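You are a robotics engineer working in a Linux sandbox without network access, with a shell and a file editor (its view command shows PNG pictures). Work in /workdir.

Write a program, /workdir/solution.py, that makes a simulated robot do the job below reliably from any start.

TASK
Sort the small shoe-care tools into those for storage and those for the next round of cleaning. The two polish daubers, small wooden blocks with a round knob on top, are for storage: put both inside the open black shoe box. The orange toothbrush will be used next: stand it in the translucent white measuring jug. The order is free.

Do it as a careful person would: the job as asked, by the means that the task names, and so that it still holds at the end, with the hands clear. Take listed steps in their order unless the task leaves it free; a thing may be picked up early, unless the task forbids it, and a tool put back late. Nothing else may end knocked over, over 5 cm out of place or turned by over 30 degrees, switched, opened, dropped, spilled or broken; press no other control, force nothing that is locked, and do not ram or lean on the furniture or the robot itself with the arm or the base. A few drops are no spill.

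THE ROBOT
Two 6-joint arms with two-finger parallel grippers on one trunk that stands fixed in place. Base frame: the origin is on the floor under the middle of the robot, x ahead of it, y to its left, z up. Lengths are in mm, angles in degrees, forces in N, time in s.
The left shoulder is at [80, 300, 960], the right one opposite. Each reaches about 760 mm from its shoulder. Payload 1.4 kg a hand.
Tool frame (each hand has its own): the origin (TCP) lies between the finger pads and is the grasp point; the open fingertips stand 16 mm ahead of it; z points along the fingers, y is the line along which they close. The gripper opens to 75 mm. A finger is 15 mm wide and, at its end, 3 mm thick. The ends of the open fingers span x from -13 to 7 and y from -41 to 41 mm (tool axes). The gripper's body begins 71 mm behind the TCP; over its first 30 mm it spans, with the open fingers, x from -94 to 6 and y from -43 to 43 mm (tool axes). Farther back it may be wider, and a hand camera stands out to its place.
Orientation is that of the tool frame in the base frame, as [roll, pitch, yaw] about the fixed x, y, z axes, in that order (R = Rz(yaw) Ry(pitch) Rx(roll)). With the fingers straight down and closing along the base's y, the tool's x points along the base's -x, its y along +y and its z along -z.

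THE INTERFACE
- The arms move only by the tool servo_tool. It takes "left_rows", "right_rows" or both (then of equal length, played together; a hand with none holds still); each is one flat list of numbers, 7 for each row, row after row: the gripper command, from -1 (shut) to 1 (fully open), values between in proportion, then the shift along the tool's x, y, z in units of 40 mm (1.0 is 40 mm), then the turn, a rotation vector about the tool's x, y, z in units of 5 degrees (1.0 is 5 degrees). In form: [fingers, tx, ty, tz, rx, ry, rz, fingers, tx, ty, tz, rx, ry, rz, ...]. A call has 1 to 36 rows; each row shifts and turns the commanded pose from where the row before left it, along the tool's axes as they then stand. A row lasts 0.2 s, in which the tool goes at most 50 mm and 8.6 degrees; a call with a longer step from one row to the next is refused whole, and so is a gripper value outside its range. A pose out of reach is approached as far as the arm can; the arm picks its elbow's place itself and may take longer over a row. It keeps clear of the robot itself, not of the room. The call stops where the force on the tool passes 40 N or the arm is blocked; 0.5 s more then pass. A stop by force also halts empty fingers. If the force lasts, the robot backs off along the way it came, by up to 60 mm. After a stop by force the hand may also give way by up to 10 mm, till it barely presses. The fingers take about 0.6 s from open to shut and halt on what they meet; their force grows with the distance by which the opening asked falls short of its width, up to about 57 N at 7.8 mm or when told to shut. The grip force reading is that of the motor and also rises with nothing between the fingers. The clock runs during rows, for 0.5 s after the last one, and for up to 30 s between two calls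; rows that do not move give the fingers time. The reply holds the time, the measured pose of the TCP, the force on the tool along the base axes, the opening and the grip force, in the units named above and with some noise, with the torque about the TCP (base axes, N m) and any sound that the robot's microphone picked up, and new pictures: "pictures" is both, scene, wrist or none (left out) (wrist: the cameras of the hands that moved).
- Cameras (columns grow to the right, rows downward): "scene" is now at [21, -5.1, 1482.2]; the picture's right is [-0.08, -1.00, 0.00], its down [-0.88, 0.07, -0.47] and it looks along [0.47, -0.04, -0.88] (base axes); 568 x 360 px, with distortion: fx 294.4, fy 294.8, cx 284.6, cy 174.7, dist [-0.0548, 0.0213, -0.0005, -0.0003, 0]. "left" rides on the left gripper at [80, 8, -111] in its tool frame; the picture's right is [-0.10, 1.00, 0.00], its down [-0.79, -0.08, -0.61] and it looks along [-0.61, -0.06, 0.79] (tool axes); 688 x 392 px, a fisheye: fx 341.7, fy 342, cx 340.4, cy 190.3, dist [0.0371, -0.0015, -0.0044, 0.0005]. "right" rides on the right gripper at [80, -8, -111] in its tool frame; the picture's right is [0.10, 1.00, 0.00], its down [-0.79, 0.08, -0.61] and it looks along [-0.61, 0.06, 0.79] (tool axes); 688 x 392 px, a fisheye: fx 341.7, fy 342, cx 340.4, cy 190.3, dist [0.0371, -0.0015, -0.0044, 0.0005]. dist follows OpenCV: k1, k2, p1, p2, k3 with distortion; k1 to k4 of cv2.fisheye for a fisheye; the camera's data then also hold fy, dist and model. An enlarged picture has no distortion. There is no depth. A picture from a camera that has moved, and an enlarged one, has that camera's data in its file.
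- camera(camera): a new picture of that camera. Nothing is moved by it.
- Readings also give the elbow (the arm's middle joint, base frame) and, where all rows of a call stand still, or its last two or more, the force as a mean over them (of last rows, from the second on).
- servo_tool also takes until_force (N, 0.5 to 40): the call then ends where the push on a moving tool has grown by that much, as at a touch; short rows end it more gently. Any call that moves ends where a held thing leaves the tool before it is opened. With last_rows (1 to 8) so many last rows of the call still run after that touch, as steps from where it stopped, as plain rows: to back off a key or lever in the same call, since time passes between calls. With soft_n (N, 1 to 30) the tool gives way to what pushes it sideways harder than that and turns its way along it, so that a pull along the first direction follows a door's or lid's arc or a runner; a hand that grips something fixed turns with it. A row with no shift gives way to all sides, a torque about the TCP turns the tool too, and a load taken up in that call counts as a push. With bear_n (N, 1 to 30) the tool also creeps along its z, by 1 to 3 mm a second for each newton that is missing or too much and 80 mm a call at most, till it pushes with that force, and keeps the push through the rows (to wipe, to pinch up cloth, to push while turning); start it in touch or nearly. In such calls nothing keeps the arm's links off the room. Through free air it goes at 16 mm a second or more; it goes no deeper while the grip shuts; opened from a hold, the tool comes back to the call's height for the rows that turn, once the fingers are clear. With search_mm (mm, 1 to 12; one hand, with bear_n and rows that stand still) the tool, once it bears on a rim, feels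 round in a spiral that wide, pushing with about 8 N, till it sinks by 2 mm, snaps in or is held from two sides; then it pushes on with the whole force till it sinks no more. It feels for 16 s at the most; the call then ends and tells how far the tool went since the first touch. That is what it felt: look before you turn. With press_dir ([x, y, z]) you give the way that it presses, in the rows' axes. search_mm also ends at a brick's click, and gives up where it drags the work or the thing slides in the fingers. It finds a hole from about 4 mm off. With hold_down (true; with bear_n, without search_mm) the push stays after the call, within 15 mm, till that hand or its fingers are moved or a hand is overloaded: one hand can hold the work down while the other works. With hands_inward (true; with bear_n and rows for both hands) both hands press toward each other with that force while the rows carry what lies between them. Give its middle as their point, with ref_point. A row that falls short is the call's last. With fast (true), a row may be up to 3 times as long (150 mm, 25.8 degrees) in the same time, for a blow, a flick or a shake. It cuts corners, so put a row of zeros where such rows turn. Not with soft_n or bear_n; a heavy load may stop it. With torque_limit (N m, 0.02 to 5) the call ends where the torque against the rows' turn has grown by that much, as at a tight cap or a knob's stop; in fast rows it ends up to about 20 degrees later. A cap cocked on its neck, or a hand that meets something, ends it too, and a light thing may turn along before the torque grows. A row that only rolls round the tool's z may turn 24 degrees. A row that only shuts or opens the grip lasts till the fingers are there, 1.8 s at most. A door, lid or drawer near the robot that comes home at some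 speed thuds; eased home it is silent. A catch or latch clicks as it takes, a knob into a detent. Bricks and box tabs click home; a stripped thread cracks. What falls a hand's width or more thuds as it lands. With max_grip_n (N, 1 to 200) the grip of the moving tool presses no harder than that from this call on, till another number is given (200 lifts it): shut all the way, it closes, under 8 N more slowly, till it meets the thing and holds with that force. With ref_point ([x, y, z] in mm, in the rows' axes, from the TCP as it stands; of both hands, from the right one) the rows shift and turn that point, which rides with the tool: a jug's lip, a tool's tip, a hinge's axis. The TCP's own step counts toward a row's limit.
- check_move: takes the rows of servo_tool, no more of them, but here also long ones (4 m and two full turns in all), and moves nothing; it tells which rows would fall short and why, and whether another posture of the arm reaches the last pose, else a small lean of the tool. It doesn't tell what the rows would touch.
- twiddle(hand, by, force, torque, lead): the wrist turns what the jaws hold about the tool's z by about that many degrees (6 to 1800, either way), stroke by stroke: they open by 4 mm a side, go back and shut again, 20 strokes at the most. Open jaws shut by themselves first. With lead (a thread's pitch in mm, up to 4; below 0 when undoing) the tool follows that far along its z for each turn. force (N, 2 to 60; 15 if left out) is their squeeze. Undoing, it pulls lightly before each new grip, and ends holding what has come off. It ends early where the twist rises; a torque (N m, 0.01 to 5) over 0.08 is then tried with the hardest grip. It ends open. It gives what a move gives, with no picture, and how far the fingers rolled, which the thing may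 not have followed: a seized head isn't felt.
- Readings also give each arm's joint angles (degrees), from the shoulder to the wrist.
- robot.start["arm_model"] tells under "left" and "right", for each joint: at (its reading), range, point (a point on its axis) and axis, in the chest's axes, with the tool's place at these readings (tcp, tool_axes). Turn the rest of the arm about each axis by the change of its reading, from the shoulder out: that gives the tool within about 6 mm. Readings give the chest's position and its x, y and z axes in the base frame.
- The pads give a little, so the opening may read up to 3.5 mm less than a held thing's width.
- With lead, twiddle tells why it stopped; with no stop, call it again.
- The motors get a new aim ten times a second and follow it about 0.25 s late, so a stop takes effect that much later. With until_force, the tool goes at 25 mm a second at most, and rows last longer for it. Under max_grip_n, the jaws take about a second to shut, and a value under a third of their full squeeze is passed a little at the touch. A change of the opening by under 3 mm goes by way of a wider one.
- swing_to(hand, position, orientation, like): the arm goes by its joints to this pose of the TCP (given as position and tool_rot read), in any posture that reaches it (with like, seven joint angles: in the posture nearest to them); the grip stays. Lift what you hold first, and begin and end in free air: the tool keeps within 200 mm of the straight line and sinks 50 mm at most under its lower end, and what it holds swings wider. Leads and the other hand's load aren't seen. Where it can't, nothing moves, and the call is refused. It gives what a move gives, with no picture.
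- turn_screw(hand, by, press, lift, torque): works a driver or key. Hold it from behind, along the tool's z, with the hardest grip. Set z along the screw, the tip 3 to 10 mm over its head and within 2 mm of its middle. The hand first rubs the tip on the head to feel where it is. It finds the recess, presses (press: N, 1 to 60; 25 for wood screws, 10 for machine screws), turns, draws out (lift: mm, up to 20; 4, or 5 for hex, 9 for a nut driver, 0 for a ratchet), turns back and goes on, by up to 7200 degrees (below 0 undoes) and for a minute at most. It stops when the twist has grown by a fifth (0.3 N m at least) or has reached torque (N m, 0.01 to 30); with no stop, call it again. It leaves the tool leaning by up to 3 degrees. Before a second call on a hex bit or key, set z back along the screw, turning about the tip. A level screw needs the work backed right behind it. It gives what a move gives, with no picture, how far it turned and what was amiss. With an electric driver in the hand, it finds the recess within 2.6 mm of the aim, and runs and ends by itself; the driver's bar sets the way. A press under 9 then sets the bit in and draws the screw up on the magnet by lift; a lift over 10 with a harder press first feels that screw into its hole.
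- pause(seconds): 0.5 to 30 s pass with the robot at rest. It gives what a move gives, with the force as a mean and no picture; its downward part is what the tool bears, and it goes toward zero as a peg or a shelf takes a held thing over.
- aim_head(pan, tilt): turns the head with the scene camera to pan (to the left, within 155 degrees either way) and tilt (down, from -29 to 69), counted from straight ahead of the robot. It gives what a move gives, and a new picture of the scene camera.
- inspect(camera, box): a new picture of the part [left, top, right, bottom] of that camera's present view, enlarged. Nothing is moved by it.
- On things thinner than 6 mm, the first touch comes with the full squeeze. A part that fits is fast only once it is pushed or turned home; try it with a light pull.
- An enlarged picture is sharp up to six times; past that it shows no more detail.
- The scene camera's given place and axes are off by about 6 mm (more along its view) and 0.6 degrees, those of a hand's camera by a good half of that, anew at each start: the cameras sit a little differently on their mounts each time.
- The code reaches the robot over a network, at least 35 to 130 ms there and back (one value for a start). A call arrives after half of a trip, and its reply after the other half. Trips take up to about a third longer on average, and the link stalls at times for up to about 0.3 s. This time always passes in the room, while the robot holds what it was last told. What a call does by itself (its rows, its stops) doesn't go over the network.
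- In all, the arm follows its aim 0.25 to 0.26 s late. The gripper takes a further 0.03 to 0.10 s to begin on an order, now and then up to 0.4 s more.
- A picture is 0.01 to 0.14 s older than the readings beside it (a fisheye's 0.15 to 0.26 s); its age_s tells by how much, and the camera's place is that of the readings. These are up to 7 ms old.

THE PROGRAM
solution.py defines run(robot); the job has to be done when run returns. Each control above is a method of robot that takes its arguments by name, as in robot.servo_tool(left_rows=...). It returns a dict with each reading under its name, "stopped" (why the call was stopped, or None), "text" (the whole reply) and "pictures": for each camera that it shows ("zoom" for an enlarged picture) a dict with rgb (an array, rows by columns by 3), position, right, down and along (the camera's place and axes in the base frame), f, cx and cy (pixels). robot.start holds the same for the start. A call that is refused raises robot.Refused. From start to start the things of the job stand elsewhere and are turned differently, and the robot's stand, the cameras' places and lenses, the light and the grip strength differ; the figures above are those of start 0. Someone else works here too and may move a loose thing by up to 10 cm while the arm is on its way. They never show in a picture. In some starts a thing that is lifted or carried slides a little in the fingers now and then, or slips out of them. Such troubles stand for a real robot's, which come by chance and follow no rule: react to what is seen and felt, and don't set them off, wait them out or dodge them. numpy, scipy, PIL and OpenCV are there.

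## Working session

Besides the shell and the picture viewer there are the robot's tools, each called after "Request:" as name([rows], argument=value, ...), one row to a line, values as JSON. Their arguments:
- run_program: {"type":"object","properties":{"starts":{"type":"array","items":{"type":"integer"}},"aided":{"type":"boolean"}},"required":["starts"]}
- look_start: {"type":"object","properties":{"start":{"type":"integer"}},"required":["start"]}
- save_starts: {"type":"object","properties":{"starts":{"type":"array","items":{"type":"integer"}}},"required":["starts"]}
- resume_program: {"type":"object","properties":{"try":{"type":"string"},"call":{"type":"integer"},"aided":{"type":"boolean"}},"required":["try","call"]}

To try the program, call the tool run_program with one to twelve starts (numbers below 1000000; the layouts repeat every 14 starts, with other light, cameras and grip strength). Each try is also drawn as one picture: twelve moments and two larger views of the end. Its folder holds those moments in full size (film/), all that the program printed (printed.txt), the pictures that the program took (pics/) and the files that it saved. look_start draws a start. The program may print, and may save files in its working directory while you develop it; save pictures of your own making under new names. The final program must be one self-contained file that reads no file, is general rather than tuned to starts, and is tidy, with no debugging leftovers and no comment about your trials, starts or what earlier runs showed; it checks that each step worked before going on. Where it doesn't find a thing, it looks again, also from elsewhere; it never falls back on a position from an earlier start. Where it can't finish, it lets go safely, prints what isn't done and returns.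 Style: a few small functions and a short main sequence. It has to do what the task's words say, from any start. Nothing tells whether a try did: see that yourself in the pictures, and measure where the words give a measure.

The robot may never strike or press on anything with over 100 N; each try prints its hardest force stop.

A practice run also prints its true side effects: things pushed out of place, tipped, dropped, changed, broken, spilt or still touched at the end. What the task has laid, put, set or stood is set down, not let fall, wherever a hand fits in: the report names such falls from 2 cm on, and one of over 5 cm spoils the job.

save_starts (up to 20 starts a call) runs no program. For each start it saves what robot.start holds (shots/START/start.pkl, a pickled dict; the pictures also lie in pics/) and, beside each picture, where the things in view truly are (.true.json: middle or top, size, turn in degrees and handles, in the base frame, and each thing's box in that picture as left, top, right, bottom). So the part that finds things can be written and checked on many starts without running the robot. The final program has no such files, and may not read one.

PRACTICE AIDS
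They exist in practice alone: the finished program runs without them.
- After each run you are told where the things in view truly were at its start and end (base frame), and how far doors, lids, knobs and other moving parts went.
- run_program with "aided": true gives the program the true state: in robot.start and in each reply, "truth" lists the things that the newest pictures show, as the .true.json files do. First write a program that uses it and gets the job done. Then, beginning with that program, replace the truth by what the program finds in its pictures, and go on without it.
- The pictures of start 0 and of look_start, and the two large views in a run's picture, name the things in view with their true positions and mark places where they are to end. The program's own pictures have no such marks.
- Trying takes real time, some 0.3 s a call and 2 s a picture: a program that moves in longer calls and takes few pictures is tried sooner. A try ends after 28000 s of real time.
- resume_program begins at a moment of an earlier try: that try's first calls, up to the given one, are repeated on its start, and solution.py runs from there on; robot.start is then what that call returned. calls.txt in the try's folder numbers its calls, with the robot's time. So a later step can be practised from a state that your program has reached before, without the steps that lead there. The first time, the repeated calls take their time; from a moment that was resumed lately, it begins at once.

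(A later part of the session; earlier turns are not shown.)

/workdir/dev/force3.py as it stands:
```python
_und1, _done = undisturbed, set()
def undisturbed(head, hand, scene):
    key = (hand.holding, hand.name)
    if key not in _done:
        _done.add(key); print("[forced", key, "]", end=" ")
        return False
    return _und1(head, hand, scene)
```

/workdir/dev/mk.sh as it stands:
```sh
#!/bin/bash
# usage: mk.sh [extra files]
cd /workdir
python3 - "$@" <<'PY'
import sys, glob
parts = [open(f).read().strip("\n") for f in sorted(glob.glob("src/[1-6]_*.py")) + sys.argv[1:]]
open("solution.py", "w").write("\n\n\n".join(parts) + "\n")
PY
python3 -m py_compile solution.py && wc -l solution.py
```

```bash
cd /workdir; for s in 222 223 229 232; do echo == $s; grep -E "^survey|^ M|sight|take|lower|lift" runs/056_start$s/trace.txt | cut -c1-150 | grep -vE "take True|lower True|lift True"; done
```

```text
== 222
survey sho[599, 304]/91:0.91 mea[529, -291]/165:0.95 too[721, -52]/-172:0.97 dau[693, 69]/27:0.88 dau[625, 44]/120:0.85 inbox injug 0 edge 446.0 offse
 M l dau -> box Q19 tilt 36 aslant 0.0
  sight [-2, -3, 6] 0.95
survey sho[599, 302]/91:0.88 mea[526, -292]/165:0.96 too[719, -54]/-172:0.97 dau[692, 67]/27:0.94 inbox dau[612, 201]/62:0.79 injug 0 edge 446.0 offse
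 M r too -> jug Q15 tilt 44 aslant 0.0
  sight [-54, -30, 58] 0.32
  take False gap 35.9
  lower False dz 15 gap 35.9
survey sho[599, 302]/91:0.88 mea[526, -292]/165:0.96 too[717, 25]/-170:0.97 dau[692, 67]/27:0.95 inbox dau[612, 201]/51:0.81 injug 0 edge 446.0 offset
 M l dau -> [571, 60] Q24 tilt 60 aslant 0.0
  sight [0, 3, 8] 0.99
survey sho[599, 304]/91:0.88 mea[529, -291]/165:0.96 too[717, 27]/-170:0.97 dau[573, 55]/62:0.93 inbox dau[613, 203]/0:0.82 injug 0 edge 458.0 offset 
 M l dau -> box Q26 tilt 27 aslant 0.0
  sight [3, 1, 3] 0.96
survey sho[599, 304]/92:0.87 mea[529, -288]/165:0.96 too[719, 27]/-170:0.97 inbox dau[585, 331]/45:0.86 dau[615, 203]/18:0.81 injug 0 edge 446.0 offse
 M r too -> [702, 56] Q10 tilt 45 aslant 0.14
  sight [-4, 5, 4] 1.01
  lift False aside [0, 0, 26]
  take False gap 0.0
  lower False dz 92 gap 0.0
survey sho[599, 302]/92:0.87 mea[529, -288]/165:0.96 too[634, 26]/-177:0.98 inbox dau[585, 331]/27:0.84 dau[615, 204]/0:0.82 injug 0 edge 446.0 offset
 M r too -> jug Q15 tilt 44 aslant 0.0
  sight [4, 5, 0] 1.01
  lift False aside [0, 0, 26]
  take False gap 5.7
  lower False dz 1 gap 0.0
survey sho[599, 302]/92:0.87 mea[529, -288]/165:0.96 too[624, 15]/-170:0.98 inbox dau[585, 331]/27:0.84 dau[615, 204]/0:0.81 injug 0 edge 446.0 offset
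 M r too -> jug Q15 tilt 44 aslant 0.0
  sight [0, 5, 2] 0.99
survey sho[599, 306]/92:0.87 mea[529, -286]/165:0.93 inbox dau[584, 333]/58:0.84 dau[615, 208]/0:0.79 injug 1 edge 446.0 offset [0, 3, 0]
== 223
survey sho[504, 264]/1:0.79 mea[478, -365]/96:0.97 too[515, -148]/-179:0.97 dau[514, 3]/155:0.89 dau[650, 55]/127:0.90 inbox injug 0 edge 398.0 offset
 M l dau -> box Q25 tilt 42 aslant 0.0
  sight [2, -5, -2] 0.98
survey sho[507, 262]/1:0.78 mea[480, -369]/96:0.98 too[516, -151]/-179:0.97 dau[515, 0]/158:0.89 inbox dau[568, 264]/0:0.81 injug 0 edge 398.0 offset 
 M l dau -> box Q27 tilt 21 aslant 0.0
  sight [0, -6, -3] 1.02
survey sho[505, 257]/1:0.78 mea[480, -373]/96:0.98 too[516, -155]/-179:0.97 inbox dau[484, 262]/16:0.82 dau[569, 261]/-27:0.80 injug 0 edge 398.0 offs
 M r too -> jug Q15 tilt 44 aslant 0.0
  sight [-44, -14, 66] 0.38
  take False gap 36.0
  lower False dz 16 gap 36.0
survey sho[505, 257]/1:0.78 mea[480, -373]/96:0.98 too[509, -258]/-152:0.95 inbox dau[484, 262]/16:0.81 dau[569, 261]/-27:0.80 injug 0 edge 398.0 offs
 M r too -> [543, -251] Q16 tilt 16 aslant -0.28
  sight [-2, 0, -1] 1.02
survey sho[505, 257]/1:0.79 mea[478, -372]/96:0.98 too[484, -176]/132:0.95 inbox dau[566, 259]/-27:0.76 dau[482, 261]/6:0.78 injug 0 edge 398.0 offset
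 M r too -> jug Q22 tilt 24 aslant 0.0
  sight [-2, 1, 0] 0.97
survey sho[502, 259]/1:0.79 mea[478, -372]/96:0.95 inbox dau[566, 261]/-33:0.81 dau[481, 264]/103:0.81 injug 1 edge 398.0 offset [-2, -6, 0]
== 229
survey sho[596, 233]/-5:0.86 mea[569, -184]/66:0.91 too[519, -25]/6:0.91 dau[537, 28]/175:0.83 dau[699, 78]/45:0.90 inbox injug 0 edge 442.0 offset [0
 M l dau -> box Q27 tilt 21 aslant 0.0
  sight [5, -29, 2] 0.97
  sight [-1, 0, -1] 0.95
survey sho[599, 215]/175:0.86 mea[571, -201]/64:0.92 too[521, -43]/6:0.90 dau[701, 61]/45:0.90 inbox dau[582, 222]/89:0.76 injug 0 edge 446.0 offset [
 M l dau -> box Q10 tilt 66 aslant 0.0
  sight [5, 4, 12] 0.88
  sight [-1, 1, 3] 0.85
survey sho[600, 217]/-5:0.86 mea[572, -197]/66:0.92 too[523, -39]/6:0.90 inbox dau[583, 223]/45:0.78 dau[660, 209]/27:0.77 injug 0 edge 450.0 offset [
 M r too -> [566, -100] Q10 tilt 24 aslant 0.0
  sight [-21, -32, 29] 0.61
  sight [52, -32, -32] 0.89
  take False gap 36.1
  lower False dz 19 gap 36.1
survey sho[600, 217]/-5:0.86 mea[572, -197]/66:0.92 too[561, -100]/4:0.94 inbox dau[583, 223]/-27:0.78 dau[660, 209]/-40:0.77 injug 0 edge 450.0 offse
 M r too -> [503, -127] Q7 tilt 35 aslant -0.28
  sight [-3, -2, -5] 1.02
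  lift False aside [52, 30, 26]
  take False gap 0.0
  lower False dz 23 gap 0.0
survey sho[600, 217]/-5:0.86 mea[572, -197]/66:0.92 too[598, -86]/3:0.95 inbox dau[585, 223]/45:0.76 dau[660, 209]/31:0.73 injug 0 edge 450.0 offset [
 M r too -> [504, -120] Q6 tilt 43 aslant -0.28
  sight [1, 0, -7] 0.97
survey sho[602, 218]/174:0.86 mea[574, -199]/64:0.92 too[579, -69]/41:0.94 inbox dau[585, 222]/73:0.77 dau[661, 209]/69:0.72 injug 0 edge 450.0 offset
 M r too -> [586, -60] Q4 tilt 29 aslant -0.14
  sight [-6, 2, -4] 0.91
survey sho[599, 219]/-5:0.86 mea[571, -196]/64:0.92 too[518, 1]/138:0.94 inbox dau[582, 225]/34:0.74 dau[655, 210]/13:0.71 injug 0 edge 446.0 offset [
 M l too -> [651, -106] Q22 tilt 44 aslant 0.0
  sight [-10, -7, 15] 0.93
  sight [-2, 2, 4] 0.98
survey sho[589, 216]/174:0.87 mea[561, -199]/66:0.92 too[574, -65]/151:0.94 inbox dau[574, 222]/65:0.78 dau[649, 207]/13:0.77 injug 0 edge 438.0 offse
 M r too -> jug Q17 tilt 24 aslant 0.0
  sight [5, 11, 4] 1.01
  sight [0, 0, 4] 1.00
  lift False aside [0, 0, 26]
  take False gap 0.0
  lower False dz 111 gap 0.0
survey sho[589, 216]/174:0.87 mea[561, -199]/66:0.92 too[550, -59]/151:0.94 inbox dau[574, 222]/65:0.77 dau[649, 207]/13:0.75 injug 0 edge 438.0 offse
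 M r too -> jug Q19 tilt 24 aslant 0.0
  sight [7, 9, 8] 0.99
  sight [0, 0, 0] 0.98
survey sho[593, 221]/175:0.87 mea[566, -193]/66:0.89 inbox dau[653, 212]/-27:0.77 dau[578, 226]/135:0.77 injug 1 edge 442.0 offset [-2, -11, 0]
== 232
survey sho[517, 263]/88:0.92 mea[524, -354]/-43:0.96 too[517, -99]/26:0.93 dau[671, 35]/66:0.94 dau[651, -32]/158:0.92 inbox injug 0 edge 446.0 offset
 M l dau -> box Q14 tilt 48 aslant 0.0
  sight [-2, -18, 15] 0.85
  sight [-1, -3, -1] 0.86
survey sho[514, 251]/89:0.93 mea[521, -366]/-43:0.96 too[515, -112]/26:0.93 dau[648, -45]/-20:0.90 inbox dau[527, 191]/76:0.78 injug 0 edge 446.0 offs
 M l dau -> box Q23 tilt 57 aslant 0.0
  sight [-5, -8, 18] 0.90
  sight [0, 0, -1] 0.90
survey sho[512, 246]/89:0.91 mea[520, -372]/-41:0.97 too[512, -117]/26:0.94 inbox dau[525, 186]/58:0.81 dau[507, 288]/-13:0.75 injug 0 edge 442.0 offs
 M r too -> [519, -247] Q18 tilt 20 aslant 0.0
  sight [8, -9, 2] -0.02
  take False gap 35.9
  lower False dz 25 gap 35.9
survey sho[512, 246]/89:0.91 mea[519, -372]/-41:0.97 too[565, -184]/42:0.97 inbox dau[525, 186]/58:0.81 dau[507, 290]/-20:0.75 injug 0 edge 442.0 offs
 M r too -> [573, -240] Q21 tilt 21 aslant -0.14
  sight [-3, 5, -8] 0.91
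survey sho[510, 249]/88:0.88 mea[517, -369]/-43:0.96 too[527, -162]/120:0.95 inbox dau[523, 189]/-27:0.79 dau[504, 292]/45:0.70 injug 0 edge 442.0 off
 M r too -> jug Q21 tilt 20 aslant 0.0
  sight [7, 3, -4] 0.95
survey sho[514, 251]/88:0.90 mea[521, -368]/-43:0.92 inbox dau[528, 191]/28:0.82 dau[509, 293]/89:0.77 injug 1 edge 446.0 offset [-2, -13, 0]
```

```bash
cd /workdir; cp -r src dev/src_v5; dev/mk.sh dev/trace.py dev/force3.py
```

```text
1291 solution.py
```

Request:
run_program(starts=[1,2,3,4,5,6,9,12], aided=true)

```text
start 1: the program ran to its end; ended at 385 s after 194 calls; force stops 0; side effects: none; picture: runs/057_start1/film.png
truly, at the start (base frame, mm): black polish dauber middle [475.0, 112.0, 790.0], turned -171.0 degrees; shoe box middle [528.0, 371.0, 808.0], turned 80.0 degrees; brown polish dauber middle [626.0, 121.0, 790.0], turned -107.0 degrees; toothbrush middle [528.0, -21.0, 758.0], turned -174.0 degrees; measuring jug middle [540.0, -249.0, 822.0], turned 179.0 degrees; wooden shoe brush middle [765.0, -235.0, 767.0], turned -32.0 degrees; scrubber handle middle [761.0, -71.0, 803.0], turned to 14.9 degrees (shut 0.0, open 80.0); front box flap middle [730.0, 585.0, 954.0], turned to 0.1 degrees (shut -245.0, open 0.0)
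truly, at the end (base frame, mm): black polish dauber middle [529.0, 375.0, 794.0], turned -160.0 degrees; shoe box middle [528.0, 371.0, 808.0], turned 80.0 degrees; brown polish dauber middle [544.0, 425.0, 794.0], turned -11.0 degrees; toothbrush middle [557.0, -244.0, 835.0], turned 92.0 degrees; measuring jug middle [540.0, -249.0, 822.0], turned 179.0 degrees
truly, parts that move: scrubber handle turns from 0 (shut) to 80 (open) degrees: 14.9 at the start, 14.9 to 14.9 on the way, 14.9 at the end; front box flap turns from -245 (shut) to 0 (open) degrees: 0.1 at the start, 0.1 to 0.1 on the way, 0.1 at the end; right box flap turns from -255 (shut) to 0 (open) degrees: 0.1 at the start, 0.1 to 0.1 on the way, 0.1 at the end
ld24 [forced (np.False_, 'left') ]   take False gap 70.1
The dauber wasn't picked up.
  lower False dz 117 gap 70.1
ld23 [forced (True, 'left') ] The dauber wasn't set down where it was meant to be.
  retreat [629, 121, 778] Q14
  lower True dz -26 gap 24.0
ld24 ld28 rt15 [forced (np.False_, 'right') ]   take False gap 35.8
The toothbrush wasn't picked up.
  lower False dz 129 gap 35.8
rt15 [forced (True, 'right') ] The toothbrush wasn't set down where it was meant to be.
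  retreat [692, -4, 788] Q14
  lower True dz -31 gap 6.7
rt15 Done: both daubers are in the box and the toothbrush stands in the jug.

start 2: the program ran to its end; ended at 407 s after 198 calls; force stops 0; side effects: none; picture: runs/057_start2/film.png
truly, at the start (base frame, mm): black polish dauber middle [501.0, 69.0, 790.0], turned 166.0 degrees; shoe box middle [593.0, 280.0, 808.0], turned 80.0 degrees; brown polish dauber middle [705.0, -9.0, 790.0], turned -170.0 degrees; toothbrush middle [586.0, -97.0, 758.0], turned 162.0 degrees; measuring jug middle [523.0, -284.0, 822.0], turned 141.0 degrees; wooden shoe brush middle [765.0, -285.0, 767.0], turned -32.0 degrees; scrubber handle middle [761.0, -121.0, 803.0], turned to 14.9 degrees (shut 0.0, open 80.0); front box flap middle [730.0, 535.0, 954.0], turned to 0.1 degrees (shut -245.0, open 0.0); box lid middle [560.0, 670.0, 768.0], turned -90.0 degrees
truly, at the end (base frame, mm): black polish dauber middle [595.0, 166.0, 794.0], turned 33.0 degrees; shoe box middle [593.0, 280.0, 808.0], turned 80.0 degrees; brown polish dauber middle [639.0, 297.0, 794.0], turned -96.0 degrees; toothbrush middle [540.0, -310.0, 840.0], turned -82.0 degrees; measuring jug middle [523.0, -284.0, 822.0], turned 141.0 degrees; front box flap middle [730.0, 535.0, 954.0], turned to 0.1 degrees (shut -245.0, open 0.0)
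truly, parts that move: scrubber handle turns from 0 (shut) to 80 (open) degrees: 14.9 at the start, 14.9 to 14.9 on the way, 14.9 at the end; front box flap turns from -245 (shut) to 0 (open) degrees: 0.1 at the start, 0.1 to 0.1 on the way, 0.1 at the end; right box flap turns from -255 (shut) to 0 (open) degrees: 0.1 at the start, 0.1 to 0.1 on the way, 0.1 at the end
ld18 [forced (np.False_, 'left') ]   take False gap 67.0
The dauber wasn't picked up.
  lower False dz 114 gap 67.0
ld26 [forced (True, 'left') ] The dauber wasn't set down where it was meant to be.
  retreat [513, 77, 777] Q14
  lower True dz -28 gap 23.5
ld24 ld15 rt15 [forced (np.False_, 'right') ]   take False gap 36.0
The toothbrush wasn't picked up.
  lower False dz 124 gap 36.0
rt15   sight [-54, 21, 60] 0.42
  take False gap 36.0
The toothbrush wasn't picked up.
  lower False dz 7 gap 36.0
rt15 [forced (True, 'right') ] The toothbrush wasn't set down where it was meant to be.
  retreat [725, -194, 771] Q14
  lower True dz -23 gap 6.2
rt15 Done: both daubers are in the box and the toothbrush stands in the jug.

start 3: the program ran to its end; ended at 442 s after 218 calls; force stops 0; side effects: none; picture: runs/057_start3/film.png
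truly, at the start (base frame, mm): black polish dauber middle [560.0, 116.0, 790.0], turned -59.0 degrees; shoe box middle [565.0, 282.0, 808.0], turned -1.0 degrees; brown polish dauber middle [664.0, 122.0, 790.0], turned -35.0 degrees; toothbrush middle [615.0, -18.0, 758.0], turned 1.0 degrees; measuring jug middle [481.0, -236.0, 822.0], turned 126.0 degrees; wooden shoe brush middle [715.0, -235.0, 767.0], turned -32.0 degrees; scrubber handle middle [711.0, -71.0, 803.0], turned to 14.9 degrees (shut 0.0, open 80.0); front box flap middle [680.0, 585.0, 954.0], turned to 0.1 degrees (shut -245.0, open 0.0); white scrubber middle [778.0, -105.0, 778.0], turned -27.0 degrees; scrubber pad middle [771.0, -101.0, 759.0]; box lid middle [510.0, 720.0, 768.0], turned -90.0 degrees
truly, at the end (base frame, mm): black polish dauber middle [498.0, 287.0, 794.0], turned -102.0 degrees; shoe box middle [565.0, 282.0, 808.0], turned -1.0 degrees; brown polish dauber middle [622.0, 299.0, 794.0], turned -46.0 degrees; toothbrush middle [496.0, -232.0, 840.0], turned 81.0 degrees; measuring jug middle [481.0, -236.0, 822.0], turned 126.0 degrees; front box flap middle [680.0, 585.0, 954.0], turned to 0.1 degrees (shut -245.0, open 0.0)
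truly, parts that move: scrubber handle turns from 0 (shut) to 80 (open) degrees: 14.9 at the start, 14.9 to 14.9 on the way, 14.9 at the end; front box flap turns from -245 (shut) to 0 (open) degrees: 0.1 at the start, 0.1 to 0.1 on the way, 0.1 at the end; right box flap turns from -255 (shut) to 0 (open) degrees: 0.1 at the start, 0.1 to 0.1 on the way, 0.1 at the end
ld21 [forced (np.False_, 'left') ]   take False gap 70.0
The dauber wasn't picked up.
  lower False dz 115 gap 70.0
ld15 [forced (True, 'left') ] The dauber wasn't set down where it was meant to be.
  retreat [672, 125, 774] Q14
  lower True dz -25 gap 23.8
ld17 ld22 rt*11 [forced (np.False_, 'right') ]   take False gap 36.0
The toothbrush wasn't picked up.
  lower False dz 133 gap 36.0
lt*16 rt19 [forced (True, 'right') ] The toothbrush wasn't set down where it was meant to be.
  retreat [433, 116, 779] Q14
  lower True dz -25 gap 8.2
rt17 Done: both daubers are in the box and the toothbrush stands in the jug.

start 4: the program ran to its end; ended at 415 s after 200 calls; force stops 0; side effects: none; picture: runs/057_start4/film.png
truly, at the start (base frame, mm): black polish dauber middle [471.0, 78.0, 790.0], turned 126.0 degrees; shoe box middle [473.0, 325.0, 808.0], turned -94.0 degrees; brown polish dauber middle [637.0, 167.0, 790.0], turned -88.0 degrees; toothbrush middle [470.0, -29.0, 758.0], turned 153.0 degrees; measuring jug middle [470.0, -252.0, 822.0], turned 13.0 degrees; front box flap middle [680.0, 535.0, 954.0], turned to 0.1 degrees (shut -245.0, open 0.0); box lid middle [510.0, 670.0, 768.0], turned -90.0 degrees; wooden shoe brush middle [715.0, -285.0, 767.0], turned -32.0 degrees
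truly, at the end (base frame, mm): black polish dauber middle [477.0, 324.0, 794.0], turned -65.0 degrees; shoe box middle [472.0, 326.0, 808.0], turned -94.0 degrees; brown polish dauber middle [489.0, 389.0, 794.0], turned -32.0 degrees; toothbrush middle [460.0, -238.0, 841.0], turned 80.0 degrees; measuring jug middle [468.0, -254.0, 822.0], turned 11.0 degrees; front box flap middle [680.0, 535.0, 954.0], turned to 0.1 degrees (shut -245.0, open 0.0)
truly, parts that move: front box flap turns from -245 (shut) to 0 (open) degrees: 0.1 at the start, 0.1 to 0.1 on the way, 0.1 at the end; right box flap turns from -255 (shut) to 0 (open) degrees: 0.1 at the start, 0.1 to 0.1 on the way, 0.1 at the end; scrubber handle turns from 0 (shut) to 80 (open) degrees: 14.9 at the start, 14.9 to 14.9 on the way, 14.9 at the end
ld16 [forced (np.False_, 'left') ]   take False gap 59.0
The dauber wasn't picked up.
  lower False dz 135 gap 59.0
ld28 [forced (True, 'left') ] The dauber wasn't set down where it was meant to be.
  retreat [472, 77, 769] Q14
  lower True dz -25 gap 23.2
ld28 rt22 [forced (np.False_, 'right') ]   take False gap 36.0
The toothbrush wasn't picked up.
  lower False dz 139 gap 36.0
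rt17 [forced (True, 'right') ] The toothbrush wasn't set down where it was meant to be.
  retreat [642, -91, 766] Q14
  lower True dz -23 gap 8.2
rt15 ld8 Done: both daubers are in the box and the toothbrush stands in the jug.

start 5: the program ran to its end; ended at 556 s after 273 calls; force stops 0; side effects: none; picture: runs/057_start5/film.png
truly, at the start (base frame, mm): black polish dauber middle [534.0, 20.0, 790.0], turned -6.0 degrees; shoe box middle [592.0, 226.0, 808.0], turned -6.0 degrees; brown polish dauber middle [695.0, 71.0, 790.0], turned 52.0 degrees; toothbrush middle [516.0, -33.0, 758.0], turned 6.0 degrees; measuring jug middle [566.0, -191.0, 822.0], turned 65.0 degrees; wooden shoe brush middle [765.0, -285.0, 767.0], turned -32.0 degrees; front box flap middle [730.0, 535.0, 954.0], turned to 0.1 degrees (shut -245.0, open 0.0); scrubber handle middle [761.0, -121.0, 803.0], turned to 14.9 degrees (shut 0.0, open 80.0); box lid middle [560.0, 670.0, 768.0], turned -90.0 degrees
truly, at the end (base frame, mm): black polish dauber middle [512.0, 219.0, 794.0], turned 25.0 degrees; shoe box middle [592.0, 226.0, 808.0], turned -6.0 degrees; brown polish dauber middle [635.0, 191.0, 794.0], turned 1.0 degrees; toothbrush middle [569.0, -188.0, 841.0], turned 66.0 degrees; measuring jug middle [566.0, -191.0, 822.0], turned 66.0 degrees; front box flap middle [730.0, 535.0, 954.0], turned to 0.1 degrees (shut -245.0, open 0.0)
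truly, parts that move: front box flap turns from -245 (shut) to 0 (open) degrees: 0.1 at the start, 0.1 to 0.1 on the way, 0.1 at the end; scrubber handle turns from 0 (shut) to 80 (open) degrees: 14.9 at the start, 14.9 to 14.9 on the way, 14.9 at the end; right box flap turns from -255 (shut) to 0 (open) degrees: 0.1 at the start, 0.1 to 0.1 on the way, 0.1 at the end
ld27 [forced (np.False_, 'left') ]   take False gap 70.0
The dauber wasn't picked up.
  lower False dz 133 gap 70.0
ld25 [forced (True, 'left') ] The dauber wasn't set down where it was meant to be.
  retreat [536, 4, 778] Q14
  lower True dz -27 gap 23.3
ld25 ld10 rt*10 [forced (np.False_, 'right') ]   take False gap 36.0
The toothbrush wasn't picked up.
  lower False dz 139 gap 36.0
rt*8 [forced (True, 'right') ] The toothbrush wasn't set down where it was meant to be.
  retreat [445, -45, 769] Q14
  lower True dz -22 gap 8.4
rt*8   sight [-20, -41, 33] 0.29
  take False gap 36.4
The toothbrush wasn't picked up.
  lower False dz 19 gap 36.4
rt*6 lt*11 rt17 Done: both daubers are in the box and the toothbrush stands in the jug.

start 6: the program ran to its end; ended at 518 s after 252 calls; force stops 0; side effects: none; picture: runs/057_start6/film.png
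truly, at the start (base frame, mm): black polish dauber middle [444.0, 24.0, 790.0], turned -87.0 degrees; shoe box middle [567.0, 227.0, 808.0], turned 89.0 degrees; brown polish dauber middle [651.0, 26.0, 790.0], turned 21.0 degrees; toothbrush middle [560.0, -90.0, 758.0], turned -19.0 degrees; measuring jug middle [521.0, -251.0, 822.0], turned 33.0 degrees; wooden shoe brush middle [715.0, -335.0, 767.0], turned -32.0 degrees; front box flap middle [680.0, 485.0, 954.0], turned to 0.1 degrees (shut -245.0, open 0.0); scrubber handle middle [711.0, -171.0, 803.0], turned to 14.9 degrees (shut 0.0, open 80.0); box lid middle [510.0, 620.0, 768.0], turned -90.0 degrees; white scrubber middle [778.0, -205.0, 778.0], turned -27.0 degrees; scrubber pad middle [771.0, -201.0, 759.0]
truly, at the end (base frame, mm): black polish dauber middle [565.0, 147.0, 794.0], turned 149.0 degrees; shoe box middle [567.0, 227.0, 808.0], turned 89.0 degrees; brown polish dauber middle [565.0, 292.0, 794.0], turned 106.0 degrees; toothbrush middle [534.0, -264.0, 843.0], turned -8.0 degrees; measuring jug middle [521.0, -251.0, 822.0], turned 33.0 degrees; front box flap middle [680.0, 485.0, 954.0], turned to 0.1 degrees (shut -245.0, open 0.0); box lid middle [510.0, 620.0, 768.0], turned -90.0 degrees
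truly, parts that move: front box flap turns from -245 (shut) to 0 (open) degrees: 0.1 at the start, 0.1 to 0.1 on the way, 0.1 at the end; scrubber handle turns from 0 (shut) to 80 (open) degrees: 14.9 at the start, 14.9 to 14.9 on the way, 14.9 at the end; right box flap turns from -255 (shut) to 0 (open) degrees: 0.1 at the start, 0.1 to 0.1 on the way, 0.1 at the end
ld27 [forced (np.False_, 'left') ]   take False gap 70.0
The dauber wasn't picked up.
  lower False dz 143 gap 70.0
ld27 [forced (True, 'left') ] The dauber wasn't set down where it was meant to be.
  retreat [468, 18, 775] Q14
  lower True dz -25 gap 23.5
ld24 rd*17 [forced (np.False_, 'right') ]   take False gap 65.9
The dauber wasn't picked up.
  lower False dz 119 gap 65.9
rt*17 [forced (True, 'right') ] The toothbrush wasn't set down where it was meant to be.
  retreat [472, -56, 771] Q14
  lower True dz -20 gap 11.6
rt*14 rt22 rd*12 ld26 Done: both daubers are in the box and the toothbrush stands in the jug.

start 9: the program ran to its end; ended at 385 s after 178 calls; force stops 0; side effects: none; picture: runs/057_start9/film.png
truly, at the start (base frame, mm): black polish dauber middle [571.0, -10.0, 790.0], turned -91.0 degrees; shoe box middle [530.0, 310.0, 808.0], turned -76.0 degrees; brown polish dauber middle [646.0, 7.0, 790.0], turned 162.0 degrees; toothbrush middle [518.0, 19.0, 758.0], turned -91.0 degrees; measuring jug middle [524.0, -312.0, 822.0], turned -83.0 degrees; wooden shoe brush middle [715.0, -285.0, 767.0], turned -32.0 degrees; scrubber handle middle [711.0, -121.0, 803.0], turned to 14.9 degrees (shut 0.0, open 80.0); front box flap middle [680.0, 535.0, 954.0], turned to 0.1 degrees (shut -245.0, open 0.0); box lid middle [510.0, 670.0, 768.0], turned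 -90.0 degrees; white scrubber middle [778.0, -155.0, 778.0], turned -27.0 degrees; scrubber pad middle [771.0, -151.0, 759.0]; charging lead plug middle [795.0, 331.0, 753.0], turned 165.0 degrees
truly, at the end (base frame, mm): black polish dauber middle [514.0, 392.0, 794.0], turned 46.0 degrees; shoe box middle [530.0, 310.0, 808.0], turned -76.0 degrees; brown polish dauber middle [585.0, 223.0, 794.0], turned 104.0 degrees; toothbrush middle [540.0, -291.0, 841.0], turned 11.0 degrees; measuring jug middle [524.0, -311.0, 822.0], turned -83.0 degrees; front box flap middle [680.0, 535.0, 954.0], turned to 0.1 degrees (shut -245.0, open 0.0)
truly, parts that move: scrubber handle turns from 0 (shut) to 80 (open) degrees: 14.9 at the start, 14.9 to 14.9 on the way, 14.9 at the end; front box flap turns from -245 (shut) to 0 (open) degrees: 0.1 at the start, 0.1 to 0.1 on the way, 0.1 at the end; right box flap turns from -255 (shut) to 0 (open) degrees: 0.1 at the start, 0.1 to 0.1 on the way, 0.1 at the end
ld16 [forced (np.False_, 'left') ]   take False gap 60.1
The dauber wasn't picked up.
  lower False dz 127 gap 60.1
ld26 [forced (True, 'left') ] The dauber wasn't set down where it was meant to be.
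  retreat [569, -2, 767] Q14
  lower True dz -28 gap 23.8
ld26 ld20 rt19 [forced (np.False_, 'right') ]   take False gap 36.0
The toothbrush wasn't picked up.
  lower False dz 140 gap 36.0
rt*22 [forced (True, 'right') ] The toothbrush wasn't set down where it was meant to be.
  retreat [518, 119, 775] Q14
  lower True dz -23 gap 11.9
rt16 Done: both daubers are in the box and the toothbrush stands in the jug.

start 12: the program ran to its end; ended at 507 s after 254 calls; force stops 0; side effects: none; picture: runs/057_start12/film.png
truly, at the start (base frame, mm): black polish dauber middle [617.0, 48.0, 790.0], turned -61.0 degrees; shoe box middle [593.0, 306.0, 808.0], turned 91.0 degrees; brown polish dauber middle [685.0, 73.0, 790.0], turned -152.0 degrees; toothbrush middle [711.0, -47.0, 758.0], turned -173.0 degrees; measuring jug middle [521.0, -281.0, 822.0], turned 166.0 degrees; wooden shoe brush middle [765.0, -285.0, 767.0], turned -32.0 degrees; scrubber handle middle [761.0, -121.0, 803.0], turned to 14.9 degrees (shut 0.0, open 80.0); front box flap middle [730.0, 535.0, 954.0], turned to 0.1 degrees (shut -245.0, open 0.0); box lid middle [560.0, 670.0, 768.0], turned -90.0 degrees
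truly, at the end (base frame, mm): black polish dauber middle [621.0, 209.0, 794.0], turned -106.0 degrees; shoe box middle [593.0, 306.0, 808.0], turned 91.0 degrees; brown polish dauber middle [575.0, 250.0, 794.0], turned -120.0 degrees; toothbrush middle [536.0, -301.0, 840.0], turned -88.0 degrees; measuring jug middle [521.0, -281.0, 822.0], turned 166.0 degrees; front box flap middle [730.0, 535.0, 954.0], turned to 0.1 degrees (shut -245.0, open 0.0)
truly, parts that move: scrubber handle turns from 0 (shut) to 80 (open) degrees: 14.9 at the start, 14.9 to 14.9 on the way, 14.9 at the end; front box flap turns from -245 (shut) to 0 (open) degrees: 0.1 at the start, 0.1 to 0.1 on the way, 0.1 at the end; right box flap turns from -255 (shut) to 0 (open) degrees: 0.1 at the start, 0.1 to 0.1 on the way, 0.1 at the end
ld20 [forced (np.False_, 'left') ]   take False gap 70.0
The dauber wasn't picked up.
  lower False dz 131 gap 70.0
ld19 [forced (True, 'left') ] The dauber wasn't set down where it was meant to be.
  retreat [625, 42, 778] Q14
  lower True dz -27 gap 23.1
ld18 rt15 [forced (np.False_, 'right') ]   take False gap 36.0
The toothbrush wasn't picked up.
  lower False dz 129 gap 36.0
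ld*24 ld26 rt*12 [forced (True, 'right') ] The toothbrush wasn't set down where it was meant to be.
  retreat [817, -30, 773] Q14
  lower True dz -24 gap 9.4
rt*12 rt15 Done: both daubers are in the box and the toothbrush stands in the jug.
```

```bash
cd /workdir; grep -l "Not done" runs/*/printed.txt | tr '\n' ' '; echo; for f in $(grep -l "Not done" runs/0[3-5]*/printed.txt); do echo "== $f"; tail -n 4 $f | cut -c1-220; done; echo; grep -c "" /dev/null; grep -lE "^S .*dauL.* B" runs/0[4-5]*/printed.txt | tr '\n' ' '
```

```text
runs/010_start105/printed.txt runs/011_start105/printed.txt runs/016_start4/printed.txt runs/019_start162/printed.txt runs/019_start172/printed.txt runs/025_start178/printed.txt runs/053_start220/printed.txt 
== runs/053_start220/printed.txt
ld24 lt*22 Not done: 1 of 2 daubers seen in the box, the toothbrush not seen in the jug, 2 of the tools still on the table.

0
```

```bash
cd /workdir; awk 'length>120 {print FILENAME": "FNR}' src/*; dev/mk.sh; python3 -m pyflakes solution.py 2>&1 | head; python3 - <<'E'
import ast,re
s=open('/workdir/solution.py').read()
t=ast.parse(s)
names=[n.name for n in ast.walk(t) if isinstance(n,(ast.FunctionDef,ast.ClassDef))]
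for n in t.body:
    if isinstance(n,ast.Assign):
        names+= [x.id for tt in n.targets for x in ast.walk(tt) if isinstance(x,ast.Name)]
print([n for n in names if len(re.findall(r'\b'+n+r'\b',s))<2])
f=[(n.end_lineno-n.lineno+1,n.name) for n in ast.walk(t) if isinstance(n,ast.FunctionDef)]
print(len(f),sorted(f)[-8:])
E
```

```text
1203 solution.py
python3.13: No module named pyflakes
['run', '__post_init__']
119 [(18, 'close_in'), (18, 'toothbrush'), (20, 'carry_out'), (20, 'plan_detours'), (20, 'slide'), (21, 'rate'), (22, 'sight'), (24, 'take_in')]
```

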